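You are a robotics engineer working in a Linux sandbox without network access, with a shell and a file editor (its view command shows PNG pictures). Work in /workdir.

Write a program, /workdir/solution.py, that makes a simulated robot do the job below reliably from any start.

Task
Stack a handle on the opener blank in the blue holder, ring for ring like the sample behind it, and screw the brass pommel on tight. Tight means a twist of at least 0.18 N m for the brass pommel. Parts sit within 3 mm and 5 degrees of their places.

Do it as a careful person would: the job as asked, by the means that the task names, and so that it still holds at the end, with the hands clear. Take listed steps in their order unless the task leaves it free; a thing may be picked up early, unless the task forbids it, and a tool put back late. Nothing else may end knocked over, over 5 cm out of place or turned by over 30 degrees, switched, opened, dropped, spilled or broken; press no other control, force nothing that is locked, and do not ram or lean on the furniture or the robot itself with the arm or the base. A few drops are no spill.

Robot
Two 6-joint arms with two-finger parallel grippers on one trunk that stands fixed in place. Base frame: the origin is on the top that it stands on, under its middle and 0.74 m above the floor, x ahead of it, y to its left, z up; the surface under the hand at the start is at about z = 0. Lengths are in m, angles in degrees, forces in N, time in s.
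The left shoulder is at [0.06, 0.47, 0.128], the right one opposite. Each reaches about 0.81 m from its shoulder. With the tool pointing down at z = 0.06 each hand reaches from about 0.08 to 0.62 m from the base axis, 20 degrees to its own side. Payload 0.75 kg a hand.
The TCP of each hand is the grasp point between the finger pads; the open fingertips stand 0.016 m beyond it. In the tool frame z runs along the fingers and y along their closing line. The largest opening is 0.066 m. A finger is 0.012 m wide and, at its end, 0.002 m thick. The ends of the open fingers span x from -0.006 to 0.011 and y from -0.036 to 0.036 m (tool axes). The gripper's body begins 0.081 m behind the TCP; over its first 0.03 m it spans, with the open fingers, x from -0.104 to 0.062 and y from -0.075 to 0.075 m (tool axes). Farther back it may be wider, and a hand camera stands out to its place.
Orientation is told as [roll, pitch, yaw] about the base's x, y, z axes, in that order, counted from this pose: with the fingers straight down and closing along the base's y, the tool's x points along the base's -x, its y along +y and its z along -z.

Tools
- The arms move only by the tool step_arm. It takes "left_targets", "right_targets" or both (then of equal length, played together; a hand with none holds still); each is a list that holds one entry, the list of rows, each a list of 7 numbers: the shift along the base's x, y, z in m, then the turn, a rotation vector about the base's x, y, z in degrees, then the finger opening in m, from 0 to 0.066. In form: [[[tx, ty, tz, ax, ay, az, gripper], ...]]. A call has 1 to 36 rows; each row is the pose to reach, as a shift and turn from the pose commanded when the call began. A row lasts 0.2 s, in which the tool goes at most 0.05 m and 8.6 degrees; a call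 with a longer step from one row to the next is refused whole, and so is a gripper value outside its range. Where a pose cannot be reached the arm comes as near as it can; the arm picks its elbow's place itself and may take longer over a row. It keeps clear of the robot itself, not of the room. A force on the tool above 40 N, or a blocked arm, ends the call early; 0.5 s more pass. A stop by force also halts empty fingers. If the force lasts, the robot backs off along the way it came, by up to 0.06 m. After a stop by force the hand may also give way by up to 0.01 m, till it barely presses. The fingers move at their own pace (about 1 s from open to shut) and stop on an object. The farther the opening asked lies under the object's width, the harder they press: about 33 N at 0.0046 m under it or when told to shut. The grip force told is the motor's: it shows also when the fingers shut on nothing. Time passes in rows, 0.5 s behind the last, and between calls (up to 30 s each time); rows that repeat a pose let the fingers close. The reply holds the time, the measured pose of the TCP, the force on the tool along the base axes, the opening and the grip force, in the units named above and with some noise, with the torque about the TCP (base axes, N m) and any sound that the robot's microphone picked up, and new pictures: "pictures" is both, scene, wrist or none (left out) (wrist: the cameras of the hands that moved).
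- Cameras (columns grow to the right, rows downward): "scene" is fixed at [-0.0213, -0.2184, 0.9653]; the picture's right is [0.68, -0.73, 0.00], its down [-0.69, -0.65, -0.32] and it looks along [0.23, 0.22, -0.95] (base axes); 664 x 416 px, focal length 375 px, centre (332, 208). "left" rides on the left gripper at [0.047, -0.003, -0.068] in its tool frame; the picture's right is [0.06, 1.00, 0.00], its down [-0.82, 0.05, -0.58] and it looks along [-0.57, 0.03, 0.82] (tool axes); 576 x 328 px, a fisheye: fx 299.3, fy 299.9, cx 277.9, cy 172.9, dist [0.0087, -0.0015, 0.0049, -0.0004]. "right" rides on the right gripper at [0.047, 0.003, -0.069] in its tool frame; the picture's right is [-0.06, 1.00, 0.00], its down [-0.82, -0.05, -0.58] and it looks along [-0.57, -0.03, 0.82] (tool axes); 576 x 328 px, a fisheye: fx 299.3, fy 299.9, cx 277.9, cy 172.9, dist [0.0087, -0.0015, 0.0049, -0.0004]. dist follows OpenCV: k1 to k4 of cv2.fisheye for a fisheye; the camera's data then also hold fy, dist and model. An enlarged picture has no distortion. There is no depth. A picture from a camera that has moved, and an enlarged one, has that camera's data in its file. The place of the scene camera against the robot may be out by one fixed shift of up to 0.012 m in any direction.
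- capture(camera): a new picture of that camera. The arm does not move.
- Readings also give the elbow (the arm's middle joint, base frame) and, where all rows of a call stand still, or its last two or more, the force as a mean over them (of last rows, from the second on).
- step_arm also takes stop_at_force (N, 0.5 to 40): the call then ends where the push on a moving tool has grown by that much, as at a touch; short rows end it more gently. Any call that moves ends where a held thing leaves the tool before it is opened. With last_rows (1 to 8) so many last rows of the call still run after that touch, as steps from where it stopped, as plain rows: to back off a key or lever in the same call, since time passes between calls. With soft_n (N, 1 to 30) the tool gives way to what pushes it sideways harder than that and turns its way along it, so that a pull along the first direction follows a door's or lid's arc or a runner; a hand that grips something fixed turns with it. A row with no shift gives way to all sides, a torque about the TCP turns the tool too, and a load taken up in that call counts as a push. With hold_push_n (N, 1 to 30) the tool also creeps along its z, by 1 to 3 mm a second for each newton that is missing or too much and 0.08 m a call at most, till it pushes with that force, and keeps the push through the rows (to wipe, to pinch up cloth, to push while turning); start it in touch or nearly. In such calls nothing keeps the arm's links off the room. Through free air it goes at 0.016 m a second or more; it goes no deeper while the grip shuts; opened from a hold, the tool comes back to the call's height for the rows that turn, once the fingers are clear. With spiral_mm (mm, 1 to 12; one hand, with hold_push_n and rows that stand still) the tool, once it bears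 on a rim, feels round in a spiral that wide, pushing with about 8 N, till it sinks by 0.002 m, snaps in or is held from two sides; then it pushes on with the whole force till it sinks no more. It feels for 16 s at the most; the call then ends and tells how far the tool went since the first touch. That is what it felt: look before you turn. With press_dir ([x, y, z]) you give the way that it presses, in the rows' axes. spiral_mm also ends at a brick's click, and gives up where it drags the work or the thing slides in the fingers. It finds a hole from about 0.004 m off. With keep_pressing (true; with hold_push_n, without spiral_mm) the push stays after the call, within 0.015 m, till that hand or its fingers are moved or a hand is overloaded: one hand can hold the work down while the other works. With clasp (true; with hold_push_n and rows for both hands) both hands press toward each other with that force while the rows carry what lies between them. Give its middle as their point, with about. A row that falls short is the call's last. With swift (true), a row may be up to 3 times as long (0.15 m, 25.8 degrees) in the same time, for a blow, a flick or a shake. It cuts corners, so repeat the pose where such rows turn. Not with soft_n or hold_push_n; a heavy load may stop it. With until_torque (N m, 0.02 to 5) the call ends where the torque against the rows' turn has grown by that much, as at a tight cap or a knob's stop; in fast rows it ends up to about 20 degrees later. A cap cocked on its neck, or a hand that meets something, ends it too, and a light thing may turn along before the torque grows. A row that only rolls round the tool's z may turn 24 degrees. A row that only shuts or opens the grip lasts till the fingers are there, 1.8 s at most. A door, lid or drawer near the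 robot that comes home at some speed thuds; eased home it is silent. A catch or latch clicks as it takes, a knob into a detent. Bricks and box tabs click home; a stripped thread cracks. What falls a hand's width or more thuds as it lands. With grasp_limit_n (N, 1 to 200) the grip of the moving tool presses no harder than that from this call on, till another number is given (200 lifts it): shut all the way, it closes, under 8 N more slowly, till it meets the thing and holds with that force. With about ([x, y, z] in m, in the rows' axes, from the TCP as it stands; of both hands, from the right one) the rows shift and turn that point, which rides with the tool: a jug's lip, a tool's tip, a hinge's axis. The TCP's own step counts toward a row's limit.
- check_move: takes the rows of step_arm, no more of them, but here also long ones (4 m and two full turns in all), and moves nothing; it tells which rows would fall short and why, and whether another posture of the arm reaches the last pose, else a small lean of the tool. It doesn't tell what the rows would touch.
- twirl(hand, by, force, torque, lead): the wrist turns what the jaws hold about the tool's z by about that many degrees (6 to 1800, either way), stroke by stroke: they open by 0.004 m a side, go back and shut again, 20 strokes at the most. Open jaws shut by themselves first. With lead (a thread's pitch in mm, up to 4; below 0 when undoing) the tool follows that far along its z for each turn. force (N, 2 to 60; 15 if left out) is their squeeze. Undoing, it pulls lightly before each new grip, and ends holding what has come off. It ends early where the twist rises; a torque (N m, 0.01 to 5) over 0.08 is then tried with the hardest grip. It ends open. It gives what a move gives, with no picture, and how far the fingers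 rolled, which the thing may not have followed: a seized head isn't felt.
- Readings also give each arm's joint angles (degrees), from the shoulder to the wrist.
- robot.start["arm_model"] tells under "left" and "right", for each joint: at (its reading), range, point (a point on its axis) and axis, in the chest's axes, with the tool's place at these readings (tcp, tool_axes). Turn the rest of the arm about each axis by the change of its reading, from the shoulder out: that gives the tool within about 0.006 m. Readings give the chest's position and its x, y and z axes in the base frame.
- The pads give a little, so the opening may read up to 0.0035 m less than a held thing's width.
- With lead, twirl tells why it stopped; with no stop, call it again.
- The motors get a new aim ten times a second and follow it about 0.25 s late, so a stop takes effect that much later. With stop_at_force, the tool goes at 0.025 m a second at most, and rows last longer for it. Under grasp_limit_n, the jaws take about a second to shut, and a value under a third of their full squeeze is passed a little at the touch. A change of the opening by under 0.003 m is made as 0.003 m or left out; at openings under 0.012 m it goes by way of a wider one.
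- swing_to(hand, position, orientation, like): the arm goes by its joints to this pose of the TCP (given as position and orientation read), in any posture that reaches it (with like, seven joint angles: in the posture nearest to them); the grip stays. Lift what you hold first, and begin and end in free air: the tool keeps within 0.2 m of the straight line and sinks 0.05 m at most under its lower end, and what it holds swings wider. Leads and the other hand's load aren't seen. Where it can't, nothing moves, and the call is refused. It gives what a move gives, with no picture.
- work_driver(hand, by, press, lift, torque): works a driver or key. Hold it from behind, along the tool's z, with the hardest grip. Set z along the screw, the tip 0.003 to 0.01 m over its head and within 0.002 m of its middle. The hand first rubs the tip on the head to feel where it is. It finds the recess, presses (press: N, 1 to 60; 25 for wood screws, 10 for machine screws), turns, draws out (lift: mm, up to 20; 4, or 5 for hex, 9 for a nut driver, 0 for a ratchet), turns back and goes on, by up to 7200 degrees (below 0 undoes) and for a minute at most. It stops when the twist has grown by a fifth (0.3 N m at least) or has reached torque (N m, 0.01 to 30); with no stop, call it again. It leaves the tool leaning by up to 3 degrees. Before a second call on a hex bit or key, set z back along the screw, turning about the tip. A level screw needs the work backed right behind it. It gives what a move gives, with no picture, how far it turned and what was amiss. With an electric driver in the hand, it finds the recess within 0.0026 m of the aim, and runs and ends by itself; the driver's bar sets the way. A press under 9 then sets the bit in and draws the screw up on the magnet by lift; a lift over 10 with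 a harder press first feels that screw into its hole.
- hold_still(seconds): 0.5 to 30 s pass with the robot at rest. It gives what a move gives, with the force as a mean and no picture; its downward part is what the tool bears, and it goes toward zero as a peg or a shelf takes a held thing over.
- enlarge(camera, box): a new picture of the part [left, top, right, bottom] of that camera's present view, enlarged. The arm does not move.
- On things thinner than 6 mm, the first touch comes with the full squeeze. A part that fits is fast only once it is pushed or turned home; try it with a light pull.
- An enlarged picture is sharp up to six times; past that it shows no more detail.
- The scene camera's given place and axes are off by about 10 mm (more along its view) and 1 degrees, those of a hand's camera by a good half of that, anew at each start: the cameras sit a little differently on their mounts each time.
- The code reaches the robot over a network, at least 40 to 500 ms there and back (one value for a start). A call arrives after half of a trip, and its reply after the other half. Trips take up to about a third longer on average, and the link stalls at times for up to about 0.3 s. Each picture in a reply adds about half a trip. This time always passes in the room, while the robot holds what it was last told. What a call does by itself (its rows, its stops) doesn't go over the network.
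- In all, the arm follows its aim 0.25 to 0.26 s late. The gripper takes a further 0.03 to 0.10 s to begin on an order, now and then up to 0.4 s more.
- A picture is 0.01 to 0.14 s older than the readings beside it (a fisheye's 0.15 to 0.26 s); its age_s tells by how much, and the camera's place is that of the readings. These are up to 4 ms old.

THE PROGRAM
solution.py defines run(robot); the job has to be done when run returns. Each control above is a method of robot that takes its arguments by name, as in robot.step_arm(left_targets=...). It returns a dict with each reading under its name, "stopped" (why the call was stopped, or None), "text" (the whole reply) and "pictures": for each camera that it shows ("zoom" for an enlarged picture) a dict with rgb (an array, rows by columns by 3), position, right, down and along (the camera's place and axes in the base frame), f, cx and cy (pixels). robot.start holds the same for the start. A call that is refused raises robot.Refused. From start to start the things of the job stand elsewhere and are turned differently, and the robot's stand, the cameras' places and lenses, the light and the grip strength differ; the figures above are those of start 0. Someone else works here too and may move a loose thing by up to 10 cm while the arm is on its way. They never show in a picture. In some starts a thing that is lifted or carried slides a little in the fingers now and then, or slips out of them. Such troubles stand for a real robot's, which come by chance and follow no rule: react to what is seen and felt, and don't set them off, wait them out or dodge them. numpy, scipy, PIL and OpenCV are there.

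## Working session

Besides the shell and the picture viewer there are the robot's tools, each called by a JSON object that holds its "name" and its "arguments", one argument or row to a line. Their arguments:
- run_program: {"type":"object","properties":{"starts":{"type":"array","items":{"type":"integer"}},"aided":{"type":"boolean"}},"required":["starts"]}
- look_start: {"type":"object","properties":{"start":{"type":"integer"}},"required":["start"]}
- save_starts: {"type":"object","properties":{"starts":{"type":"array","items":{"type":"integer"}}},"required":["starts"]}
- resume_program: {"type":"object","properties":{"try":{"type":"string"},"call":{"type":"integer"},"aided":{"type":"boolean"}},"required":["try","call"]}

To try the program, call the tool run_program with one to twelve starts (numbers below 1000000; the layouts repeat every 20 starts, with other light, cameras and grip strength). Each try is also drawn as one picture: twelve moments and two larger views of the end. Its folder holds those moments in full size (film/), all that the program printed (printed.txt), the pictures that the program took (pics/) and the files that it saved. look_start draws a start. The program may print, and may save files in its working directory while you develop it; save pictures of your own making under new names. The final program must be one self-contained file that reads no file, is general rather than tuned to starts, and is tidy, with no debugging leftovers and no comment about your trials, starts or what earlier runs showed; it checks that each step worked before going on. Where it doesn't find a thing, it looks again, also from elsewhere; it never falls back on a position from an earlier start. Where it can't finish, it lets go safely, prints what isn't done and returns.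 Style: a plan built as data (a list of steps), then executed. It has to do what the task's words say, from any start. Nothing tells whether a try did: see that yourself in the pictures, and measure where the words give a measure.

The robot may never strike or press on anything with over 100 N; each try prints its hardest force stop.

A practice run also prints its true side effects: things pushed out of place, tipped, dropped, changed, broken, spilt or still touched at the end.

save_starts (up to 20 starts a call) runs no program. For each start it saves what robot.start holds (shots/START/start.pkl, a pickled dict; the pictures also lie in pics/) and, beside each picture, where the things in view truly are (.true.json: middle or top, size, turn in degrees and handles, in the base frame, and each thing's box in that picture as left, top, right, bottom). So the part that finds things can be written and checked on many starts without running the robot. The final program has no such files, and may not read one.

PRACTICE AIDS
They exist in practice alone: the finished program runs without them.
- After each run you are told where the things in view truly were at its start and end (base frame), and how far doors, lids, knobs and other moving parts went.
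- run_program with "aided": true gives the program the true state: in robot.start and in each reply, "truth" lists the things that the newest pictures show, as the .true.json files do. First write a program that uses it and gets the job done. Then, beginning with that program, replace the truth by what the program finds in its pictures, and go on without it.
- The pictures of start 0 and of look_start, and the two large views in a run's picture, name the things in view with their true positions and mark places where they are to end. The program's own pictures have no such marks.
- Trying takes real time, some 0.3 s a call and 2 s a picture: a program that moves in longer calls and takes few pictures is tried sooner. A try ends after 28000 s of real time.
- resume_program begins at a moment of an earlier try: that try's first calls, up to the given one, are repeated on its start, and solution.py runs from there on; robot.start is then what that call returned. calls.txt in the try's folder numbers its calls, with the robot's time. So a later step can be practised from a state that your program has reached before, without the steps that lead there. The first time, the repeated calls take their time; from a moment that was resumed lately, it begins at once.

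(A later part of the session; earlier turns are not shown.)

```bash
cd /workdir; cat src/p0*.py src/p1*.py src/p2*.py src/p3*.py
```

```text
"""Stack the opener's handle like the sample and screw the pommel on.

Lengths are in metres and, unless a name says degrees, angles in radians.
A pose is a pair of a position and a rotation matrix, in the base frame.
"""
from contextlib import suppress
from dataclasses import dataclass, field, replace
from functools import lru_cache
from itertools import product

import cv2
import numpy as np
from scipy.optimize import least_squares
from scipy.spatial.transform import Rotation


# ---------------------------------------------------------------- geometry

UP = np.array([0.0, 0.0, 1.0])
TOOL_DOWN = np.diag([-1.0, 1.0, -1.0])
ORIGIN = (np.zeros(3), np.eye(3))


def norm(v):
    return float(np.linalg.norm(v))


def unit(v):
    return v / (np.linalg.norm(v, axis=-1, keepdims=True) + 1e-12)


def turn(vector):
    return Rotation.from_rotvec(vector).as_matrix()


def turn_of(matrix):
    return Rotation.from_matrix(matrix).as_rotvec()


def attitude(yaw_deg, tilt_deg):
    """The tool pointing down, its fingers tilted toward the given heading."""
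    angles = [0, -tilt_deg, yaw_deg]
    return Rotation.from_euler("xyz", angles, degrees=True).as_matrix() @ TOOL_DOWN


def heading(v):
    return float(np.degrees(np.arctan2(v[1], v[0])))


def degrees_between(a, b):
    return float(np.degrees(np.arccos(np.clip(unit(a) @ unit(b), -1, 1))))


def swing(a, b):
    """The smallest rotation that takes direction a to direction b."""
    axis = np.cross(a, b)
    if norm(axis) < 1e-9:
        axis = np.cross(a, [0.6, 0.8, 0.0])
    return turn(unit(axis) * np.radians(degrees_between(a, b)))


def compose(a, b):
    return a[0] + a[1] @ b[0], a[1] @ b[1]


def invert(a):
    return -a[1].T @ a[0], a[1].T


def place(pose, points):
    return pose[0] + np.asarray(points) @ pose[1].T


def shifted(pose, shift):
    return pose[0] + shift, pose[1]


def nudged(pose, twist):
    return pose[0] + twist[:3], turn(twist[3:]) @ pose[1]


def difference(a, b):
    """The shift and turn that take pose b to pose a."""
    return np.r_[a[0] - b[0], turn_of(a[1] @ b[1].T)]


def standing(x, y, yaw=0.0, z=0.0):
    return np.array([x, y, z], float), turn(UP * yaw)


# An outline is a pair of arrays: points on a body's visible edges, and the
# edges' directions there. The eye is given in the body's own frame.

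def join(outlines):
    return tuple(np.vstack(part) for part in zip(*outlines))


def segment(a, b, step):
    a, b = np.array(a, float), np.array(b, float)
    count = max(1, round(norm(b - a) / step))
    along = (np.arange(count)[:, None] + 0.5) / count
    return a + (b - a) * along, np.tile(unit(b - a), (count, 1))


def box_outline(low, high, eye, step):
    corners = np.array([low, high], float)
    facing = np.array([eye < corners[0], eye > corners[1]])
    lines = []
    for axis, s, t in product(range(3), (0, 1), (0, 1)):
        i, j = (axis + 1) % 3, (axis + 2) % 3
        if facing[s, i] or facing[t, j]:
            ends = corners.copy()
            ends[:, i], ends[:, j] = corners[s, i], corners[t, j]
            lines.append(segment(*ends, step))
    return join(lines)


def turned_outline(profile, eye, step, creases=(), count=64):
    """Outline of a turned body; its profile lists (radius, height) upward."""
    profile = np.array(profile, float)
    angle = np.arange(count) * 2 * np.pi / count
    out = np.c_[np.cos(angle), np.sin(angle), np.zeros(count)]
    run = np.diff(profile, axis=0)
    normal = unit(np.c_[run[:, 1], -run[:, 0]])
    level = normal[:, 0] * profile[:-1, 0] + normal[:, 1] * (profile[:-1, 1] - eye[2])
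    facing = normal[:, :1] * (out @ eye) > level[:, None]
    lines = []
    for k in range(1, len(profile) - 1):
        seen = facing[k - 1] | facing[k] if k in creases else facing[k - 1] != facing[k]
        lines.append((profile[k, 0] * out[seen] + profile[k, 1] * UP, np.cross(UP, out[seen])))
    for k, spread in enumerate(normal[:, 0] * norm(eye[:2])):
        if abs(level[k]) < spread and norm(run[k]) > 0.7 * step:
            for side in (-1, 1):
                at = np.arctan2(eye[1], eye[0]) + side * np.arccos(level[k] / spread)
                ends = [(r * np.cos(at), r * np.sin(at), z) for r, z in profile[k:k + 2]]
                lines.append(segment(*ends, step))
    return join(lines)


# ---------------------------------------------------------------- pictures

@dataclass
class Fit:
    """A body's pose in a picture, and how well its edges bear that out."""
    pose: tuple
    information: np.ndarray
    support: float
    seen: float


class View:
    """A picture together with the lens and the place of its camera."""

    def __init__(self, picture, pose=None):
        self.image = picture["rgb"].astype(np.float32)
        self.size = np.array(self.image.shape[1::-1])
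        self.focal = np.array([picture["f"], picture.get("fy", picture["f"])], float)
        self.centre = np.array([picture["cx"], picture["cy"]], float)
        self.fisheye = picture["dist"] if picture.get("model") == "fisheye" else None
        axes = np.array([picture["right"], picture["down"], picture["along"]]).T
        told = np.array(picture["position"], float), Rotation.from_matrix(axes).as_matrix()
        self.pose = pose or told
        self.covered = np.zeros(self.image.shape[:2], np.uint8)
        self._grain = {}

    def pixels(self, points):
        """Pixels of points that are given in the camera's frame."""
        if self.fisheye is None:
            flat = points[..., :2] / np.maximum(points[..., 2:], 1e-4)
        else:
            off_axis = np.hypot(points[..., 0], points[..., 1]) + 1e-12
            angle = np.arctan2(off_axis, points[..., 2])
            bent = angle * np.polyval([*self.fisheye[::-1], 1], np.minimum(angle, 1.5) ** 2)
            flat = points[..., :2] * (bent / off_axis)[..., None]
        return flat * self.focal + self.centre

    def project(self, points):
        return self.pixels((np.asarray(points) - self.pose[0]) @ self.pose[1])

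    def scale(self, point):
        """Pixels per metre at a point."""
        return self.focal[0] / norm(point - self.pose[0])

    def sample(self, pixels, image=None, blend=cv2.INTER_LINEAR):
        image = self.image if image is None else image
        grid = np.clip(pixels, -9, 9999).astype(np.float32).reshape(-1, pixels.shape[-2], 2)
        values = cv2.remap(image, grid, None, blend, borderMode=cv2.BORDER_REPLICATE)
        return values.reshape(*pixels.shape[:-1], -1)

    def shows(self, pixels):
        inside = ((pixels > 3) & (pixels < self.size - 4)).all(-1)
        return inside & (self.sample(pixels, self.covered, cv2.INTER_NEAREST)[..., 0] == 0)

    def cover(self, points, margin):
        """Mark what the hull of these points hides."""
        hull = cv2.convexHull(np.clip(self.project(points), -9999, 9999).astype(np.int32))
        cv2.fillConvexPoly(self.covered, hull, 1)
        cv2.polylines(self.covered, [hull], True, 1, max(1, int(2 * margin)))

    def trace(self, outline, pose):
        """An outline's offsets from the body's origin, pixels and normals."""
        points, tangents = outline(place(invert(pose), self.pose[0]))
        offsets, tangents = points @ pose[1].T, tangents @ pose[1].T
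        pixels = self.project(pose[0] + offsets)
        along = unit(self.project(pose[0] + offsets + 1e-4 * tangents) - pixels)
        return offsets, pixels, np.c_[-along[:, 1], along[:, 0]]

    def edges(self, pixels, normals, reach):
        """Distance along each normal to the likeliest edge, and its strength."""
        stride = max(0.5, reach / 12)
        steps = np.arange(-reach - 3 * stride, reach + 3.1 * stride, stride)
        across = pixels[:, None] + steps[None, :, None] * normals[:, None]
        along = np.c_[normals[:, 1], -normals[:, 0]][:, None]
        strip = sum(self.sample(across + k * along, blend=cv2.INTER_CUBIC) for k in (-1, 0, 1)) / 3
        slope = np.linalg.norm(strip[:, 4:] - strip[:, :-4], axis=2) / 2
        steps, inner = steps[3:-3], slope[:, 1:-1]
        peak = (inner >= slope[:, :-2]) & (inner > slope[:, 2:])
        best = (np.sqrt(inner) * peak * np.exp(-0.8 * (steps / reach) ** 2)).argmax(1)
        row = np.arange(len(best))
        before, at, after = (slope[row, best + k] for k in range(3))
        between = 0.5 * (before - after) / np.minimum(before - 2 * at + after, -1e-6)
        found = peak[row, best] & (at > 1.5) & self.shows(pixels)
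        return (np.where(found, steps[best] + stride * between, 0),
                np.where(found, np.minimum(at / 12, 1), 0))

    def fit(self, outline, pose, spread, prior=None):
        """Pull an outline onto the picture's edges; spread bounds shift and turn."""
        prior = prior or pose
        stiffness = np.diag(1 / np.square(spread))
        scale = self.scale(pose[0])
        fine = max(2, 0.00045 * scale)
        for reach in [*np.geomspace(max(8, 0.003 * scale), fine, 6), fine]:
            offsets, pixels, normals = self.trace(outline, pose)
            distance, strength = self.edges(pixels, normals, reach)
            moved = self.project(pose[0] + offsets + 1e-5 * np.eye(3)[:, None]) - pixels
            slope = (moved * normals).sum(2).T / 1e-5
            slope = np.c_[slope, np.cross(offsets, slope)]
            twist, pull = np.zeros(6), stiffness @ difference(prior, pose)
            for _ in range(4):
                left = distance - slope @ twist
                weight = strength / (1 + (3 * left / reach) ** 2) ** 2 * min(1, 2 * fine / reach) ** 2
                information = slope.T @ (slope * weight[:, None])
                twist = np.linalg.solve(information + stiffness, slope.T @ (weight * distance) + pull)
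            pose = nudged(pose, twist)
        seen = self.shows(pixels)
        borne = np.sqrt(strength) * np.exp(-2 * ((distance - slope @ twist) / fine) ** 2)
        return Fit(pose, information, borne.sum() / max(seen.sum(), 1), seen.mean())

    def grain(self, shrink):
        """The direction of the edge at each pixel, as a doubled angle."""
        if shrink not in self._grain:
            small = cv2.resize(self.image, None, fx=1 / shrink, fy=1 / shrink, interpolation=cv2.INTER_AREA)
            self._grain[shrink] = edge_grain(small, 1.0) * (self.covered[::shrink, ::shrink, None] == 0)[
                :small.shape[0], :small.shape[1]]
        return self._grain[shrink]

    def align(self, outline, pose, within):
        """Slide an outline across the picture to where it meets most edges."""
        shrink = 2 if self.scale(pose[0]) < 6000 else 4
        _, pixels, normals = self.trace(outline, pose)
        span = int(within * self.scale(pose[0]) / shrink) + 2
        grain = self.grain(shrink)
        cells = np.round((pixels + 0.5) / shrink - 0.5).astype(int)
        keep = ((cells >= -span) & (cells < np.array(grain.shape[1::-1]) + span)).all(1)
        if keep.sum() < 8:
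            return pose, 0.0
        cells, normals = cells[keep], normals[keep]
        low, high = cells.min(0), cells.max(0) + 1
        stamp = np.zeros((*(high - low)[::-1], 2), np.float32)
        np.add.at(stamp, tuple((cells - low).T[::-1]), doubled(normals))
        grain = cv2.copyMakeBorder(grain, *[2 * span] * 4, cv2.BORDER_CONSTANT)
        grain = grain[low[1] + span:high[1] + 3 * span, low[0] + span:high[0] + 3 * span]
        score = cv2.matchTemplate(grain, stamp, cv2.TM_CCORR)
        shift = (np.array(np.unravel_index(score.argmax(), score.shape)[::-1]) - span) * shrink
        sight = unit(pose[0] - self.pose[0])
        sideways = np.linalg.svd(sight[None])[2][1:]
        slope = (self.project(pose[0] + 1e-3 * sideways) - self.project(pose[0])).T / 1e-3
        return shifted(pose, np.linalg.solve(slope, shift) @ sideways), score.max() / len(keep)


def doubled(normals):
    return np.stack([normals[..., 0] ** 2 - normals[..., 1] ** 2, 2 * normals[..., 0] * normals[..., 1]], -1)


def edge_grain(image, blur):
    smooth = cv2.GaussianBlur(image, (0, 0), blur)
    slopes = np.stack([cv2.Sobel(smooth, -1, 1, 0), cv2.Sobel(smooth, -1, 0, 1)], -1) / 8
    grain = doubled(slopes).sum(2)
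    return grain / (np.linalg.norm(grain, axis=2, keepdims=True) + 30)


# ---------------------------------------------------------------- the arm's linkage

JOINTS = [0, 1, 3, 4, 5, 6]
FLANGE = turn([0, -np.pi / 2, 0]) @ TOOL_DOWN


@dataclass(frozen=True)
class Linkage:
    """Closed-form kinematics of one arm. Each method takes one case or rows of them."""
    shoulder: np.ndarray
    upper: float
    fore: float
    hand: float
    bend: float
    offsets: np.ndarray

    @classmethod
    def from_model(cls, model, chest):
        points = np.array(model["point"])[JOINTS]
        upper = points[2] - points[1]
        lean = np.arctan2(upper @ np.cross(model["axis"][1], UP), upper[2])
        return cls(points[1] + chest, norm(upper), norm(points[4] - points[2]),
                   norm(model["tcp"] - points[4]), lean - np.radians(model["at"][1]), np.zeros(6))

    def frames(self, q):
        """The elbow, the wrist and the tool's attitude."""
        q = q + self.offsets
        lean, pitch = q[..., 1:2] + self.bend, q[..., 1:2] + q[..., 2:3] - np.pi / 2
        out = np.stack([np.cos(q[..., 0]), np.sin(q[..., 0]), 0 * q[..., 0]], -1)
        elbow = self.shoulder + self.upper * (np.sin(lean) * out + np.cos(lean) * UP)
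        wrist = elbow + self.fore * (np.cos(pitch) * out - np.sin(pitch) * UP)
        forearm = Rotation.from_euler("ZY", np.concatenate([q[..., :1], pitch], -1))
        return elbow, wrist, (forearm * Rotation.from_euler("XYX", q[..., 3:])).as_matrix() @ FLANGE

    def forward(self, q):
        _, wrist, axes = self.frames(q)
        return wrist + self.hand * axes[..., 2], axes

    def inverse(self, pose):
        """Joint angles for a pose; out of reach, the elbow is straight."""
        position, axes = pose
        wrist = position - self.hand * axes[..., 2] - self.shoulder
        out, up = np.hypot(wrist[..., 0], wrist[..., 1]), wrist[..., 2]
        span = np.hypot(out, up)
        spread = (self.upper ** 2 + span ** 2 - self.fore ** 2) / (2 * self.upper * span)
        lean = np.arctan2(out, up) - np.arccos(np.clip(spread, -1, 1))
        pitch = np.arctan2(self.upper * np.cos(lean) - up, out - self.upper * np.sin(lean))
        base, lift = np.arctan2(wrist[..., 1], wrist[..., 0]), lean - self.bend
        forearm = Rotation.from_euler("ZY", np.stack([base, pitch], -1))
        hand = (forearm.inv() * Rotation.from_matrix(axes @ FLANGE.T)).as_euler("XYX")
        return np.concatenate([np.stack([base, lift, pitch + np.pi / 2 - lift], -1), hand], -1) - self.offsets

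    def jacobian(self, q, point):
        """How a point of the tool shifts and turns with each joint."""
        positions, axes = self.forward(q + 1e-6 * np.eye(7, 6, -1))
        positions = positions + axes @ point
        return np.c_[positions[1:] - positions[0], turn_of(axes[1:] @ axes[0].T)].T / 1e-6
```

```bash
cd /workdir; cat src/p4*.py src/p5*.py
```

```text
# ---------------------------------------------------------------- what the things look like

RADIUS = 0.013
POMMEL, SLEEVE = "brass pommel", "maple sleeve"
HEIGHT = {
    "brass ferrule": 0.011, "black spacer": 0.005, "white spacer": 0.005, "red spacer": 0.005,
    "blue spacer": 0.005, "green spacer": 0.005, "yellow spacer": 0.005, "copper ring": 0.005,
    "leather washer": 0.009, SLEEVE: 0.020, POMMEL: 0.018,
}
RINGS = [kind for kind in HEIGHT if kind != POMMEL]

BOARD_HALF, BOARD_TOP, PEDESTAL_TOP = 0.087, 0.009, 0.017
PEGS = np.array([(x, y, PEDESTAL_TOP) for x, y in product((-0.058, 0, 0.058), repeat=2)])
SHOULDER_TOP, ROD_TOP = 0.076, 0.1915

# A tone is a hue in degrees, a saturation and a log brightness against the table's.
# Each surface has a range of each: glare makes it paler and brighter.
ANY_HUE = (-60, 300)
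SURFACES = {
    "table": ((80, 150), (0.11, 0.3), (-0.4, 0.25)),
    "wood": ((27, 37), (0.2, 0.45), (0.4, 0.8)),
    "holder": ((203, 213), (0.35, 0.65), (-0.3, 0.4)),
    "brass": ((35, 42), (0.5, 0.95), (0.1, 0.65)),
    "pale": (ANY_HUE, (0, 0.13), (0.05, 1)),
    "grey": (ANY_HUE, (0, 0.1), (-0.8, -0.1)),
    "dark": (ANY_HUE, (0, 0.3), (-3, -1.05)),
}
FACES = {
    "brass ferrule": ((35, 40), (0.1, 0.92), (0.33, 0.8)),
    "black spacer": (ANY_HUE, (0, 0.25), (-1.1, -0.15)),
    "white spacer": (ANY_HUE, (0, 0.12), (0.58, 0.9)),
    "red spacer": ((3, 10), (0.42, 0.95), (0.48, 0.8)),
    "blue spacer": ((211, 218), (0.35, 0.85), (0.35, 0.62)),
    "green spacer": ((112, 130), (0.24, 0.6), (0.28, 0.5)),
    "yellow spacer": ((38, 42), (0.45, 0.8), (0.62, 0.9)),
    "copper ring": ((19, 25), (0.12, 0.85), (0.4, 0.86)),
    "leather washer": ((19, 24), (0.5, 0.76), (-0.1, 0.3)),
    SLEEVE: ((30, 35), (0.2, 0.4), (0.52, 0.8)),
    POMMEL: ((35, 40), (0.52, 0.85), (0.28, 0.65)),
}
FLANKS = {
    "brass ferrule": ((34, 49), (0.8, 1), (-0.3, 0.6)),
    "black spacer": (ANY_HUE, (0, 0.62), (-2, -0.6)),
    "white spacer": (ANY_HUE, (0, 0.32), (0.15, 0.9)),
    "red spacer": ((4, 13), (0.75, 1), (-0.35, 0.65)),
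    "blue spacer": ((209, 227), (0.3, 0.95), (-0.6, 0.45)),
    "green spacer": ((82, 130), (0.48, 0.85), (-0.8, 0.4)),
    "yellow spacer": ((38, 44), (0.62, 0.9), (0.4, 0.85)),
    "copper ring": ((21, 28), (0.62, 0.92), (0.15, 0.62)),
    "leather washer": ((21, 26), (0.64, 0.84), (-1.1, 0)),
    SLEEVE: ((32, 38), (0.38, 0.7), (-0.45, 0.8)),
    POMMEL: ((35, 48), (0.7, 1), (-0.5, 0.55)),
}
# High above the table, copper mirrors its green.
STACKED_FLANKS = {**FLANKS, "copper ring": ((27, 31), (0.82, 1), (-0.05, 0.45))}


def tone_of(rgb, level):
    hsv = cv2.cvtColor(np.float32(rgb).reshape(-1, 1, 3) + 4, cv2.COLOR_RGB2HSV).reshape(np.shape(rgb))
    return np.stack([(hsv[..., 0] + 60) % 360 - 60, hsv[..., 1], np.log(hsv[..., 2].clip(1)) - level], -1)


def outside(values, low, high):
    return np.abs(values - np.clip(values, low, high))


def misfit(tones, ranges):
    """How far these tones lie outside a surface's ranges; the hue of a pale tone says little."""
    hue, saturation, brightness = (outside(tones[..., k], *ranges[k]) for k in range(3))
    hue = np.radians(np.minimum(hue, 70)) * tones[..., 1]
    return (hue / 0.03) ** 2 + (saturation / 0.05) ** 2 + (brightness / 0.1) ** 2


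def table_level(view):
    """Log brightness of the table top in a wide picture."""
    tones = tone_of(view.image[::3, ::3], 0)
    green = (np.abs(tones[..., 0] - 130) < 50) & (tones[..., 1] > 0.08)
    return float(np.median(tones[green if green.any() else ~green][:, 2]))


def part_outline(kind):
    half, rim = HEIGHT[kind] / 2, RADIUS - 0.00004
    if kind == POMMEL:
        dome = [(0.0129, 0.001), (0.0125, 0.003), (0.0117, 0.0047), (0.0098, 0.0066), (0.007, 0.008), (0.0035, 0.0088)]
        profile, creases = [(0, -half), (0.0128, -half), *dome, (0, half)], ()
    else:
        upper = [(rim, half - 0.0005), (rim - 0.0005, half), (0.0043, half), (0.0033, half - 0.001)]
        profile = [(0.0033, 0), *[(r, -z) for r, z in upper[::-1]], *upper, (0.0033, 0)]
        creases = (2, 3, 4, 5, 6, 7)

    def outline(eye):
        points, tangents = turned_outline(profile, eye, 0.001, creases)
        keep = (np.hypot(*points.T[:2]) > 0.006) | (points[:, 2] * np.sign(eye[2]) > 0)
        return points[keep], tangents[keep]
    return outline


def tip_outline(bare):
    """The rod's threaded end, of which this length stands out of the stack."""
    profile = [(0, -0.03), (0.00285, -0.03), (0.00285, -0.0106), (0.003, -0.0104), (0.003, -0.0015), (0.002, 0), (0, 0)]

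    def outline(eye):
        points, tangents = turned_outline(profile, eye, 0.0005, creases=(2, 5), count=40)
        keep = points[:, 2] > -min(0.022, bare - 0.001)
        return points[keep], tangents[keep]
    return outline


def board_outline(eye):
    return box_outline((-BOARD_HALF, -BOARD_HALF, 0), (BOARD_HALF, BOARD_HALF, BOARD_TOP), eye, 0.003)


def holder_outline(eye):
    return join([box_outline((-0.03, -0.05, 0), (0.03, 0.05, 0.008), eye, 0.002),
                 box_outline((-0.015, -0.031, 0.008), (0.015, 0.031, 0.03), eye, 0.002)])


def sample_outline(eye):
    label = [(-0.0356, -0.05, 0.003), (-0.0356, 0.05, 0.003), (-0.0284, 0.05, 0.03), (-0.0284, -0.05, 0.03)]
    return join([*(segment(label[k - 1], label[k], 0.003) for k in range(4)),
                 box_outline((0.0305, -0.04, 0.008), (0.0335, 0.04, 0.223), eye, 0.004),
                 turned_outline([(0, SHOULDER_TOP), (RADIUS, SHOULDER_TOP), (RADIUS, 0.19)], eye, 0.002)])


def lattice(xs, ys, zs):
    return np.array(list(product(xs, ys, zs)), float)


def rim(half_x, half_y, z):
    steps = (-0.8, -0.4, 0, 0.4, 0.8)
    return np.vstack([lattice((-half_x, half_x), np.multiply(steps, half_y), [z]),
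                      lattice(np.multiply(steps, half_x), (-half_y, half_y), [z])])


@dataclass(frozen=True)
class Fixture:
    """A large thing: its edges, and groups of points with the surfaces that may show there."""
    name: str
    outline: object
    symmetry_deg: int
    pattern: tuple
    least_score: float


BOARD = Fixture("board", board_outline, 90, (
    (rim(0.08, 0.08, BOARD_TOP), ("wood",)),
    (lattice((-0.029, 0.029), (-0.029, 0.029), [BOARD_TOP]), ("wood",)),
    (rim(0.098, 0.098, BOARD_TOP), ("table", "holder", "pale"))), 0.42)
HOLDER = Fixture("holder", holder_outline, 180, (
    (rim(0.024, 0.044, 0.008), ("holder",)),
    (rim(0.039, 0.059, 0.008), ("table", "wood", "pale"))), 0.45)
SAMPLE = Fixture("sample", sample_outline, 360, (
    (lattice([-0.032], (-0.044, -0.038, 0.038, 0.044), [0.016]), ("pale",)),
    (lattice((-0.005, 0.008), (-0.042, -0.036, 0.036, 0.042), [0.008]), ("dark",)),
    (lattice([0.03], (-0.032, -0.024, 0.024, 0.032), (0.1, 0.15, 0.21)), ("pale", "grey")),
    (lattice([0.03], (-0.05, 0.05), (0.1, 0.15, 0.21)), ("table", "wood", "dark")),
    (lattice((-0.005, 0.005), (-0.005, 0.005), [0.19]), ("brass", "wood"))), 0.3)


# ---------------------------------------------------------------- finding things in a picture

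WORK_AREA = np.array([(-0.25, -0.6), (0.75, 0.6)])


class Grid:
    """A grid on the table onto which pictures are laid out flat."""

    def __init__(self, area, cell):
        self.low, self.cell = area[0], cell
        self.xs, self.ys = (np.arange(low, high, cell) for low, high in area.T)

    def pixels(self, view, z):
        x, y = np.meshgrid(self.xs, self.ys, indexing="ij")
        return view.project(np.stack([x, y, np.full_like(x, z)], -1))

    def point(self, index, z):
        return np.r_[self.low + self.cell * np.array(index), z]


def find_fixture(view, level, fixture, count=1):
    """Poses of up to count such fixtures that the picture shows, best first."""
    grid, border = Grid(WORK_AREA, 0.004), 36
    tones = tone_of(view.image, level)
    surfaces = np.argmin([misfit(tones, ranges) for ranges in SURFACES.values()], axis=0)
    layers = {}
    for points, names in fixture.pattern:
        wanted = np.isin(surfaces, [list(SURFACES).index(name) for name in names]).astype(np.float32)
        for z in np.unique(points[:, 2]):
            pixels = grid.pixels(view, z)
            layer = view.sample(pixels, wanted)[..., 0] * view.shows(pixels)
            layers[names, z] = np.pad(cv2.GaussianBlur(layer, (0, 0), 0.8), border)
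    yaws = np.radians(np.arange(0, fixture.symmetry_deg, 6 if fixture.symmetry_deg < 360 else 10))
    rows, columns = len(grid.xs), len(grid.ys)
    scores = np.ones((len(yaws), rows, columns), np.float32)
    for score, yaw in zip(scores, yaws):
        for points, names in fixture.pattern:
            cells = np.round(points @ turn(UP * yaw).T / grid.cell).astype(int) + border
            score *= sum(layers[names, z][i:i + rows, j:j + columns]
                         for (i, j, _), z in zip(cells, points[:, 2])) / len(points)
    found = []
    while len(found) < count and scores.max() > fixture.least_score:
        k, i, j = np.unravel_index(scores.argmax(), scores.shape)
        found.append(standing(*grid.point((i, j), 0)[:2], yaws[k]))
        scores[:, max(0, i - 30):i + 30, max(0, j - 30):j + 30] = 0
    return found
```

```bash
cd /workdir; cat src/p6*.py
```

```text
# ---------------------------------------------------------------- the arm

class Setback(Exception):
    """A step went wrong in a way that another attempt may mend."""


class Halt(Setback):
    """A move ended early, or without its load."""


WIDE_OPEN = 0.066
FINGERTIP = 0.0158
COMFORT = np.radians([(-165, 165), (-95, 64), (23, 168), (-150, 150), (10, 121), (-165, 165)])


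def finger_section(back):
    """A finger's extent this far behind its tip: least x, most x and thickness."""
    return -0.0016 - 0.113 * back, 0.0092 + 0.197 * back, 0.002 + 0.42 * back


def finger_points(gap, side):
    points = []
    for back in (0, 0.006, 0.014, 0.024, 0.036, 0.05, 0.066):
        low, high, thick = finger_section(back)
        points.append(lattice(np.linspace(low, high, 3), side * (gap / 2 + np.array([0, thick])), [FINGERTIP - back]))
    return np.vstack(points)


def finger_outline(gap):
    lines = []
    for side in (-1, 1):
        near, far = (np.array([x, side * gap / 2, FINGERTIP]) for x in finger_section(0)[1::-1])
        lines += [segment(near, near + [0.0059, side * 0.0133, -0.03], 0.0015), segment(near, far, 0.001),
                  segment(far, far + [-0.0034, 0, -0.03], 0.0015)]
    return lambda eye: join(lines)


# Balls (x, y, z, radius) in the tool's frame round the rail, the cameras and the wrist.
GRIPPER_BALLS = np.array(
    [(x, y, -0.1, 0.024) for x in (-0.012, 0.012) for y in np.linspace(-0.056, 0.056, 5)]
    + [(0.048, 0, -0.078, 0.018), (0.045, 0, -0.1, 0.02), (-0.05, 0, -0.108, 0.03), (-0.08, 0, -0.108, 0.03),
       (-0.095, 0, -0.135, 0.032), (-0.05, 0, -0.15, 0.032)]
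    + [(0, 0, z, 0.043) for z in (-0.14, -0.17, -0.2)])


class Arm:
    """One arm with its camera. It learns how far it truly stands from its readings."""

    # Joint offsets, shoulder shift, link lengths, and the camera's shift and turn.
    ERROR_SPREAD = np.r_[np.radians([1.5] * 6), [0.003] * 3, [0.002] * 2, [0.0005] * 3, np.radians([0.3] * 3)]

    def __init__(self, robot, side):
        self.robot, self.side = robot, side
        model = robot.start["arm_model"][side]
        self.told = self.linkage = Linkage.from_model(model, np.array(robot.start["chest position"]))
        axes, points = np.array(model["axis"])[JOINTS], np.array(model["point"])[JOINTS]
        self.senses = np.sign([axes[0, 2], 1, 1, axes[3] @ (points[4] - points[2]), 1, axes[5] @ model["tool_axes"][2]])
        self.opening = WIDE_OPEN
        self.load = None
        self.drift = np.zeros(3)
        self.rod_drift = None
        self.read(robot.start)
        self.aim = self.told.forward(self.q)
        self.lens = View(robot.start["pictures"][side])
        self.level = table_level(self.lens)
        self.mount = self.seat = compose(invert(self.told.forward(self.q)), self.lens.pose)
        self.home = self.told.inverse((self.told.shoulder + [0.22, 0, 0.18], TOOL_DOWN))

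    def read(self, reply):
        q = np.radians(reply[f"{self.side}_joint angles"])[JOINTS] * self.senses
        rest = reply[f"{self.side}_position"] - self.told.forward(q)[0]
        self.q = q + np.linalg.pinv(self.told.jacobian(q, ORIGIN[0])[:3]) @ rest
        self.gap = reply[f"{self.side}_finger_gap"]
        self.twist = -float(reply[f"{self.side}_wrist_torque"] @ self.told.forward(self.q)[1][:, 2])

    def with_errors(self, errors):
        told = self.told
        return (replace(told, offsets=errors[:6], shoulder=told.shoulder + errors[6:9],
                        upper=told.upper + errors[9], fore=told.fore + errors[10]),
                nudged(self.seat, errors[11:]))

    def seat_camera(self, view):
        """Find the camera's true place on the gripper from the open fingers in its picture."""
        view.pose, fingers = self.mount, finger_outline(self.gap)
        starts = [view.align(fingers, shifted(ORIGIN, depth * self.mount[1][:, 2]), 0.018)[0]
                  for depth in np.arange(-0.016, 0.017, 0.004)]
        best = max((view.fit(fingers, pose, [0.01] * 3 + [0.005] * 3) for pose in starts), key=lambda fit: fit.support)
        if best.support < 0.5:
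            return False
        self.mount = self.seat = compose(invert(best.pose), self.mount)
        return True

    @property
    def tool(self):
        return self.linkage.forward(self.q)

    @property
    def camera(self):
        return compose(self.tool, self.mount)

    @property
    def parked(self):
        return np.abs(self.q - self.home).max() < np.radians(12)

    def bearing(self, point):
        return heading(point - self.linkage.shoulder)

    @staticmethod
    def can_take(q):
        return ((q > COMFORT[:, 0]) & (q < COMFORT[:, 1])).all(-1)

    def body(self, q, gap, load=None):
        """Balls that make up the arm at these joint angles: their centres and radii."""
        fingers = np.vstack([finger_points(gap, side) for side in (-1, 1)])
        balls = np.vstack([np.c_[fingers, np.zeros(len(fingers))], GRIPPER_BALLS,
                           *([] if load is None else [np.r_[load.pose[0], 0.016]])])
        elbow, wrist, axes = self.linkage.frames(np.atleast_2d(q))
        hand = wrist[:, None] + (balls[:, :3] + self.linkage.hand * UP) @ axes.transpose(0, 2, 1)
        links = elbow[:, None] + np.linspace(0, 0.8, 5)[:, None] * (wrist - elbow)[:, None]
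        return np.concatenate([hand, links], 1), np.r_[balls[:, 3], [0.05] * 5]

    def look(self, point, half_width):
        """An enlarged picture round a point, this many camera pixels to each side."""
        self.lens.pose = self.camera
        centre = np.clip(self.lens.project(point), half_width, self.lens.size - half_width)
        box = [int(edge) for edge in (*(centre - half_width), *(centre + half_width))]
        return self.view(self.robot.enlarge(camera=self.side, box=box)["pictures"]["zoom"])

    def view(self, picture):
        view = View(picture, self.camera)
        for side in (-1, 1):
            view.cover(place(self.tool, finger_points(self.gap, side)[:36]), 0)
        return view

    def trail(self, q):
        """How far beyond each joint its aim has to lie to move it down, and up, against weight and friction."""
        _, wrist, axes = self.told.frames(q)
        out = np.array([np.cos(q[0]), np.sin(q[0]), 0])
        hand = self.told.hand * axes[:, 2] @ out
        reach = (wrist - self.told.shoulder) @ out + hand / 2
        sag = [0, 0.18 - 3.2 * reach, -0.33, 0, 0.03 - 2.2 * hand, 0]
        slack = [0.14, 0.31 + 1.62 * reach, 0.45, 0.12, 0.2 + 0.7 * abs(hand), 0.13]
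        return np.radians(sag + np.outer((-1, 1), slack))

    def anchor(self):
        """Give the arm a known aim, at which it stays where it is."""
        aim = self.told.forward(self.q + self.trail(self.q).mean(0))
        angles = Rotation.from_matrix(aim[1] @ TOOL_DOWN).as_euler("xyz", degrees=True)
        like = np.insert(np.degrees(self.q * self.senses), 2, 0)
        self.aim = self.told.forward(self.q)
        with suppress(self.robot.Refused):
            reply = self.robot.swing_to(hand=self.side, position=aim[0].tolist(), orientation=angles.tolist(),
                                        like=like.tolist())
            self.read(reply)
            self.aim = self.told.forward(self.q) if reply["stopped"] else aim

    def send(self, rows, **limits):
        """Play rows of shifts and turns that count from the present aim."""
        targets = [[*map(float, row[:3]), *map(float, np.degrees(row[3:])), self.opening] for row in rows]
        reply = self.robot.step_arm(**{f"{self.side}_targets": [targets]}, **limits)
        self.aim = nudged(self.aim, rows[-1])
        self.read(reply)
        if reply["stopped"]:
            self.anchor()
            raise Halt(reply["stopped"])
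        if self.load is not None and self.gap < 0.02:
            raise Halt(f"the {self.load.kind} has left the fingers")

    def play(self, path, hold=0, insist=0.0):
        """Go through these joint angles, a row each; a joint that stuck gets up to insist more of a lead."""
        path = [*path, *[path[-1]] * hold]
        q, lead = self.q, self.told.inverse(self.aim) - self.q
        while path:
            rows = [np.zeros(6)]
            while path and len(rows) < 32 and norm(rows[-1][3:]) < 2.5:
                target = path.pop(0)
                down, up = self.trail(target)
                down, up = lead.clip(down - insist, down), lead.clip(up, up + insist)
                q, lead = target, np.clip(lead + (target - q) * (up - down) / np.radians(0.08), down, up)
                row = difference(self.told.forward(q + lead), self.aim)
                step = row - rows[-1]
                pieces = int(max(norm(step[:3]) / 0.048, norm(step[3:]) / np.radians(8.3))) + 1
                rows += list(np.linspace(rows[-1], row, pieces + 1)[1:])
            self.send(rows[1:])

    def roll(self, angle, pace_deg, **limits):
        """Turn the last joint alone, by at most this much a row."""
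        count = int(np.degrees(abs(angle)) / pace_deg) + 1
        self.send(np.linspace(np.zeros(6), np.r_[0, 0, 0, angle * self.aim[1][:, 2]], count + 1)[1:], **limits)

    def paced(self, dense, step):
        """Joint angles a row apart along a closely given way, easing off at both ends."""
        positions, axes = self.linkage.forward(dense)
        turns = np.linalg.norm(turn_of(axes[1:] @ axes[:-1].transpose(0, 2, 1)), axis=1)
        shifts = np.linalg.norm(np.diff(positions, axis=0), axis=1)
        effort = np.max([shifts, turns / 3.1, np.abs(np.diff(dense, axis=0)).max(1) / 3.75], axis=0) / step
        clock = np.r_[0, np.cumsum(effort + 1e-9)]
        paces = np.r_[0.5, np.ones(max(0, int(np.ceil(clock[-1] - 1.3)))), 0.55, 0.25]
        times = np.cumsum(paces) / paces.sum() * clock[-1]
        return np.stack([np.interp(times, clock, joint) for joint in dense.T], 1)

    def slide(self, *goals, step=0.012):
        """Take the tool through these poses in straight lines."""
        poses = [nudged(start, share * difference(goal, start))
                 for start, goal in zip([self.tool, *goals], goals) for share in np.linspace(0, 1, 9)]
        self.play(self.paced(np.array([self.linkage.inverse(pose) for pose in poses]), step))

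    def steer(self, goal, point):
        """A short step that puts a point of the tool right; it spares the stiff shoulder a small turn."""
        change = self.linkage.inverse(goal) - self.q
        lead = self.told.inverse(self.aim) - self.q - self.trail(self.q).mean(0)
        if abs(change[1]) < np.radians(0.8 if change[1] * lead[1] <= 0 else 0.15):
            weight = np.array([1, 1, 0.5, 0.04, 0.04, 0.04])
            slope = self.linkage.jacobian(self.q, point) * weight[:, None] * [1, 0, 1, 1, 1, 1]
            wanted = np.r_[place(goal, point) - place(self.tool, point), turn_of(goal[1] @ self.tool[1].T)]
            change = np.linalg.lstsq(slope, wanted * weight, rcond=None)[0]
        self.play([self.q + change], insist=np.radians(0.25))

    def miss(self, goal, point):
        return place(self.tool, point) - place(goal, point)

    def settle(self, goal, point, sideways, upward):
        """Steer until a point of the tool is this near its goal; tell whether it is."""
        for attempt in range(7):
            miss, lenience = self.miss(goal, point), 1 + 0.15 * attempt
            if norm(miss[:2]) < sideways * lenience and abs(miss[2]) < upward * lenience:
                return True
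            if attempt < 6:
                self.steer(goal, point)
        return False

    def jaws(self, opening):
        self.opening = opening
        self.send([np.zeros(6)])

    def lifted(self, q, height):
        """The nearest joint angles with the tool at least this high."""
        position, axes = self.linkage.forward(q)
        if position[2] >= height:
            return q
        inward = unit((self.linkage.shoulder - position) * [1, 1, 0])
        for back in np.arange(0, 0.15, 0.015):
            raised = self.linkage.inverse((np.r_[position[:2], height] + back * inward, axes))
            if raised[2] > np.radians(32):
                break
        return raised if self.can_take(raised) else q
```

```bash
cd /workdir; cat src/p7*.py
```

```text
# ---------------------------------------------------------------- what stands on the table

UPRIGHT_SPREAD = [0.01, 0.01, 0.004, 0.01, 0.01, 0.001]
# The robot's mast leans back: how far ahead it reaches, up to which height.
MAST_STEPS = ((0.025, 0.19), (-0.005, 0.26), (-0.03, 1))


@dataclass(eq=False)
class Part:
    """A ring or the pommel: its middle and axis, and how badly each kind would explain it."""
    kind: str
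    pose: tuple
    doubt: dict = field(default_factory=dict)
    failed_attitudes: list = field(default_factory=list)

    @property
    def axis(self):
        return self.pose[1][:, 2]

    @property
    def level(self):
        return (self.axis[2] if self.kind == POMMEL else abs(self.axis[2])) > 0.995

    @property
    def top(self):
        upright = abs(self.axis[2])
        return self.pose[0][2] + HEIGHT[self.kind] / 2 * upright + RADIUS * np.sqrt(max(0, 1 - upright ** 2))


def block(pose, half_x, half_y, top, rounding=0.0, forward=0.0):
    """An obstacle that stands on the table: a box with rounded corners."""
    x, y, _ = place(pose, [forward, 0, 0])
    return x, y, np.radians(heading(pose[1][:, 0])), half_x - rounding, half_y - rounding, rounding, top


def post(point, radius, top):
    return block(standing(*point[:2]), radius, radius, top, radius)


def corners(pose, half_x, half_y, top, forward=0.0):
    return place(pose, lattice((forward - half_x, forward + half_x), (-half_y, half_y), (0, top)))


class Bench:
    """All that is known of the things on the table."""

    def __init__(self, shoulders):
        self.shoulders = shoulders
        self.boards, self.parts, self.stacked = [], [], []
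        self.holder = self.sample = None

    @property
    def tip(self):
        return self.holder[0] + ROD_TOP * UP

    @property
    def stack_top(self):
        return SHOULDER_TOP + sum(HEIGHT[kind] for kind in self.stacked)

    def note(self, part):
        """Add a part that was seen, together with what earlier looks at that place showed."""
        for known in [known for known in self.parts if norm((known.pose[0] - part.pose[0])[:2]) < 0.022]:
            self.parts.remove(known)
            least = min(known.doubt.values())
            part.doubt = {kind: doubt + 0.7 * min(known.doubt[kind] - least, 12) for kind, doubt in part.doubt.items()}
        part.kind = min(part.doubt, key=part.doubt.get)
        self.parts.append(part)

    def supports(self, point, within):
        """Heights at which a part near this point may rest."""
        heights = set()
        for board in self.boards:
            local = place(invert(board), point)
            inside = BOARD_HALF - np.abs(local[:2]).max()
            if np.linalg.norm((PEGS - local)[:, :2], axis=1).min() < within:
                heights.add(PEDESTAL_TOP)
            if inside > -within:
                heights.add(BOARD_TOP)
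            if inside > within:
                return sorted(heights)
        return sorted(heights | {0.0})

    def resting_height(self, kind, centre):
        """The height nearest this one at which the middle of a level part may be."""
        heights = np.array(self.supports(centre, 0.006)) + HEIGHT[kind] / 2
        return heights[np.abs(heights - centre[2]).argmin()]

    def obstacles(self, without=None):
        solids = [block(ORIGIN, 5, 5, 0), post(ORIGIN[0], 0.05, 0.11)]
        solids += [block(ORIGIN, 0.15, 0.028, top, 0.028, front - 0.15) for front, top in MAST_STEPS]
        for shoulder in self.shoulders:
            foot = standing(*shoulder[:2])
            solids += [block(foot, 0.16, 0.105, 0.03, 0.06, -0.055), post(shoulder, 0.075, 0.16)]
        for board in self.boards:
            solids.append(block(board, BOARD_HALF, BOARD_HALF, BOARD_TOP))
            solids += [post(peg, 0.007, 0.021) for peg in place(board, PEGS)
                       if without is None or norm((peg - without.pose[0])[:2]) > 0.004]
        if self.holder is not None:
            solids += [block(self.holder, 0.03, 0.05, 0.01), block(self.holder, 0.015, 0.031, 0.03),
                       block(self.holder, 0.006, 0.022, 0.066), post(self.tip, RADIUS + 0.001, self.stack_top),
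                       post(self.tip, 0.004, ROD_TOP)]
        if self.sample is not None:
            solids += [block(self.sample, 0.037, 0.05, 0.032), post(self.sample[0], 0.022, 0.203),
                       block(self.sample, 0.004, 0.04, 0.225, forward=0.032), block(self.sample, 1, 2, 2, forward=1.27)]
        for part in self.parts:
            if part is not without:
                solids.append(post(part.pose[0], RADIUS if part.level else 0.016, part.top))
        return np.array(solids)

    def cover(self, view):
        """Mark what the tall things hide in a picture."""
        view.cover(corners(ORIGIN, 0.05, 0.05, 0.06), 2)
        if self.holder is not None:
            view.cover(corners(self.holder, 0.03, 0.05, 0.02), 2)
            view.cover(corners(self.holder, 0.016, 0.018, self.stack_top + 0.003), 2)
        if self.sample is not None:
            view.cover(corners(self.sample, 0.036, 0.05, 0.03), 2)
            view.cover(corners(self.sample, 0.024, 0.04, 0.225, 0.01), 2)


def clearance(body, obstacles):
    """The least distance between each set of balls and the obstacles."""
    centres, radii = body
    least = np.full(len(centres), 0.1)
    low, high = centres.min((0, 1)), centres.max((0, 1))
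    for x, y, yaw, half_x, half_y, rounding, top in obstacles:
        span = np.hypot(half_x, half_y) + rounding + 0.08
        if top < low[2] - 0.08 or (np.array([x, y]) < low[:2] - span).any() or (np.array([x, y]) > high[:2] + span).any():
            continue
        dx, dy = centres[..., 0] - x, centres[..., 1] - y
        along = np.abs(dx * np.cos(yaw) + dy * np.sin(yaw)) - half_x
        across = np.abs(dy * np.cos(yaw) - dx * np.sin(yaw)) - half_y
        distance = beyond(beyond(along, across) - rounding, centres[..., 2] - top) - radii
        least = np.minimum(least, distance.min(1))
    return least


def beyond(a, b):
    """Signed distance from a corner, given the signed distances from its two faces."""
    return np.hypot(np.maximum(a, 0), np.maximum(b, 0)) + np.minimum(np.maximum(a, b), 0)


def spot_parts(view, level, area, z):
    """Places at height z where the picture shows something round or of a part's colour."""
    grid = Grid(area, 0.001)
    pixels = grid.pixels(view, z)
    blur = max(0.3, 0.0004 * view.scale(np.r_[area.mean(0), z]))
    flat = view.sample(pixels, cv2.GaussianBlur(view.image, (0, 0), blur))
    shown = view.shows(pixels)
    offsets = np.stack(np.meshgrid(*[np.arange(-22, 23)] * 2, indexing="ij"), -1).astype(np.float32)
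    distance = np.linalg.norm(offsets, axis=2)

    def mean_over(image, stamp, weight=1):
        return cv2.filter2D(image.astype(np.float32), -1, stamp * weight / stamp.sum(), borderType=cv2.BORDER_CONSTANT)

    grain, band = edge_grain(flat, 0.9) * shown[..., None], np.exp(-0.5 * (distance - 12.7) ** 2)
    outward = doubled(unit(offsets[..., ::-1]))
    roundness = sum(mean_over(grain[..., k], band, outward[..., k]) for k in (0, 1))
    face, around = (np.float32((distance > low) & (distance < high)) for low, high in ((4.5, 10.5), (16, 22)))
    tones = tone_of(flat, level)
    table, wood = (misfit(tones, SURFACES[name]) for name in ("table", "wood"))
    colour = np.zeros_like(roundness)
    for kind in HEIGHT:
        ground = np.minimum(9, table if kind == SLEEVE else np.minimum(table, wood + 1))
        member = shown * (0.5 + 0.5 * np.tanh((ground - misfit(tones, FACES[kind])) / 2))
        apart = 1 - 0.55 * mean_over(member + ~shown, around)
        if kind == SLEEVE:
            apart = 0.25 + 0.75 * mean_over(shown & (table < wood), around)
        colour = np.maximum(colour, mean_over(member, face) * apart)
    score, spots = colour + roundness, []
    while score.max() > 0.85:
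        i, j = np.unravel_index(score.argmax(), score.shape)
        spots.append(grid.point((i, j), z))
        cv2.circle(score, (int(j), int(i)), 21, 0, -1)
    return spots


def circle(radius, z=0.0):
    angle = np.arange(24) * np.pi / 12
    return np.c_[radius * np.cos(angle), radius * np.sin(angle), np.full(24, z)]


def tone_at(view, level, pose, points):
    """The middling tone of those of these points of a body that the picture shows."""
    pixels = view.project(place(pose, points))
    shown = view.shows(pixels)
    return tone_of(np.median(view.sample(pixels)[shown if shown.any() else ~shown], axis=0), level)


def face_tone(view, level, pose, z):
    return tone_at(view, level, pose, np.vstack([circle(radius, z) for radius in (0.0065, 0.0085, 0.0105)]))


def colour_doubt(view, level, kind, pose):
    """How unlike this kind's the face, the hole and the flank of a part at this pose look."""
    height, eye = HEIGHT[kind], place(invert(pose), view.pose[0])
    top = np.sign(eye[2]) * height * (0.35 if kind == POMMEL else 0.5)
    face = face_tone(view, level, pose, top)
    hole = min(tone_at(view, level, pose, circle(radius, top))[2] for radius in (0.0015, 0.0022, 0.0028, 0.0034))
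    shade = (-0.1, 9) if kind == POMMEL else (-9, -0.8) if height > 0.01 else (-9, 9 if "black" in kind else -0.25)
    wall = np.vstack([circle(RADIUS, share * height) for share in (-0.2, 0, 0.2)])
    flank = tone_at(view, level, pose, wall[wall[:, :2] @ unit(eye[:2]) > 0.7 * RADIUS])
    slant, scale = abs(unit(eye)[2]), view.scale(pose[0])
    return (min(1, 2 * slant) * (min(misfit(face, FACES[kind]), 25) + min((outside(hole - face[2], *shade) / 0.1) ** 2, 9))
            + min(1, np.sqrt(1 - slant ** 2) * height * scale / 4) ** 2 * min(misfit(flank, FLANKS[kind]), 16))


def on_sight(view, point, z):
    """The point at height z that lies in line with this one in the picture."""
    sight = point - view.pose[0]
    return view.pose[0] + sight * (z - view.pose[0][2]) / sight[2]


def fit_doubt(view, level, kind, fit):
    usual = 0.92 if kind == POMMEL else 0.82
    return colour_doubt(view, level, kind, fit.pose) + 30 * (usual - fit.support) + 30 * (fit.seen < 0.6)


def identify(view, level, spot, bench):
    """Fit each likely kind of part, standing level on what is there, to a spot; return the best, or None."""
    face = face_tone(view, level, (spot, np.eye(3)), 0)
    fits, doubt = {}, dict.fromkeys(HEIGHT, 40.0)
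    for kind in sorted(HEIGHT, key=lambda kind: misfit(face, FACES[kind]))[:5]:
        outline, height = part_outline(kind), HEIGHT[kind]
        starts = []
        for support in (0.0, BOARD_TOP, PEDESTAL_TOP):
            middle = on_sight(view, spot, support + height - (0.007 if kind == POMMEL else 0)) * [1, 1, 0]
            if support in bench.supports(middle, 0.008):
                starts.append(view.align(outline, (middle + (support + height / 2) * UP, np.eye(3)), 0.005))
        if starts and misfit(face, FACES[kind]) < 25:
            pose = max(starts, key=lambda start: start[1])[0]
            fits[kind] = view.fit(outline, pose, [0.01, 0.01, 0.003, 0.02, 0.02, 0.001])
            doubt[kind] = fit_doubt(view, level, kind, fits[kind])
    kind = min(doubt, key=doubt.get)
    return Part(kind, (fits[kind].pose[0], np.eye(3)), doubt) if doubt[kind] < 13 else None


def fit_any_way_up(view, level, kind, centre, within):
    """The fit of a part near this place that is least in doubt, however it lies, and that doubt."""
    outline = part_outline(kind)
    cones = [(0, 1), (21, 8), (43, 10), (66, 12), (90, 16)] + [(115, 12), (145, 8), (180, 1)] * (kind == POMMEL)
    starts = [view.align(outline, (centre, turn(UP * 2 * np.pi * k / count) @ turn([0, np.radians(tilt), 0])), within)
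              for tilt, count in cones for k in range(count)]
    fits = [view.fit(outline, pose, [0.01] * 3 + [0.2] * 3) for pose, _ in sorted(starts, key=lambda start: -start[1])[:6]]
    return min(((fit, fit_doubt(view, level, kind, fit)) for fit in fits), key=lambda pair: pair[1])


def settle_pose(view, level, part, stands_level):
    """A part as a close picture shows it near its supposed pose, or None if it isn't there."""
    if stands_level:
        outline = part_outline(part.kind)
        fit = view.fit(outline, part.pose, UPRIGHT_SPREAD)
        free = view.fit(outline, fit.pose, [0.01] * 3 + [0.2] * 3)
        if fit.support > 0.55 and degrees_between(free.pose[1][:, 2], UP) < 7:
            return replace(part, pose=(fit.pose[0], np.eye(3)))
    fit, doubt = fit_any_way_up(view, level, part.kind, part.pose[0], 0.016)
    if doubt > 20:
        return None
    axis = fit.pose[1][:, 2]
    axis = axis if part.kind == POMMEL or axis[2] > 0 else -axis
    return replace(part, pose=(fit.pose[0], swing(UP, axis) if degrees_between(axis, UP) > 7 else np.eye(3)))


def has_face_of(view, level, kind, pose):
    """Whether the top of a part at this pose has this kind's colour, in the light or in the hand's shadow."""
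    face = face_tone(view, level, pose, HEIGHT[kind] * (0.35 if kind == POMMEL else 0.5))
    return min(misfit(face + [0, 0, shadow], FACES[kind]) for shadow in (0, 0.25, 0.5)) < 30


def tops_stack(view, level, kind, top):
    """Whether the picture shows a ring of this kind lying on the stack that ended at this point."""
    outline, middle = part_outline(kind), top + HEIGHT[kind] / 2 * UP
    starts = [view.align(outline, (middle + depth * unit(middle - view.pose[0]), np.eye(3)), 0.008)[0]
              for depth in (0, 0.005, -0.005)]
    fit = max((view.fit(outline, start, UPRIGHT_SPREAD) for start in starts), key=lambda fit: fit.support)
    return fit.support > 0.45 and abs(fit.pose[0][2] - middle[2]) < 0.0045 and has_face_of(view, level, kind, fit.pose)


def flank_misfits(view, level, pose, heights):
    """For each kind, how unlike it the front of an upright handle looks at each of these heights."""
    eye = place(invert(pose), view.pose[0])
    angle, z = np.meshgrid(np.arctan2(eye[1], eye[0]) + np.linspace(-0.8, 0.8, 25), heights)
    pixels = view.project(place(pose, np.stack([RADIUS * np.cos(angle), RADIUS * np.sin(angle), z], -1)))
    tones = tone_of(np.median(view.sample(pixels), axis=1), level)
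    return {kind: np.log1p(misfit(tones, STACKED_FLANKS[kind])) for kind in HEIGHT}


def read_stack(view, level, pose):
    """The likeliest reading of a finished handle: its doubt, and its parts' kinds from the bottom up."""
    cell, below = 0.0005, 6
    heights = SHOULDER_TOP + cell * (np.arange(260) - below + 0.5)
    misfits = flank_misfits(view, level, pose, heights)
    best = {row: (0.3 * abs(row - below), ()) for row in range(2 * below)}
    readings = []
    for row in range(len(heights)):
        if row not in best:
            continue
        cost, kinds = best[row]
        for kind, height in HEIGHT.items():
            rows = round(height / cell)
            body = misfits[kind][row + 2:row + (20 if kind == POMMEL else rows - 2)]
            if kind == POMMEL and abs(heights[row] - ROD_TOP + 0.008) < 0.0045:
                readings.append((cost + body.sum(), (*kinds, kind)))
            elif kind != POMMEL and row + rows < len(heights):
                for end in (row + rows - 1, row + rows, row + rows + 1):
                    total = cost + 1 + rows * body.mean() + 2 * (end != row + rows)
                    if total < best.get(end, (np.inf,))[0]:
                        best[end] = total, (*kinds, kind)
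    return min(readings)


def read_handle(view, pose):
    """The kinds of a finished handle's parts from the bottom up, or None where the picture leaves doubt."""
    doubt, kinds = min(read_stack(view, table_level(view) + shade, pose) for shade in (0, -0.15, 0.15, 0.3))
    return kinds if doubt < 75 else None
```

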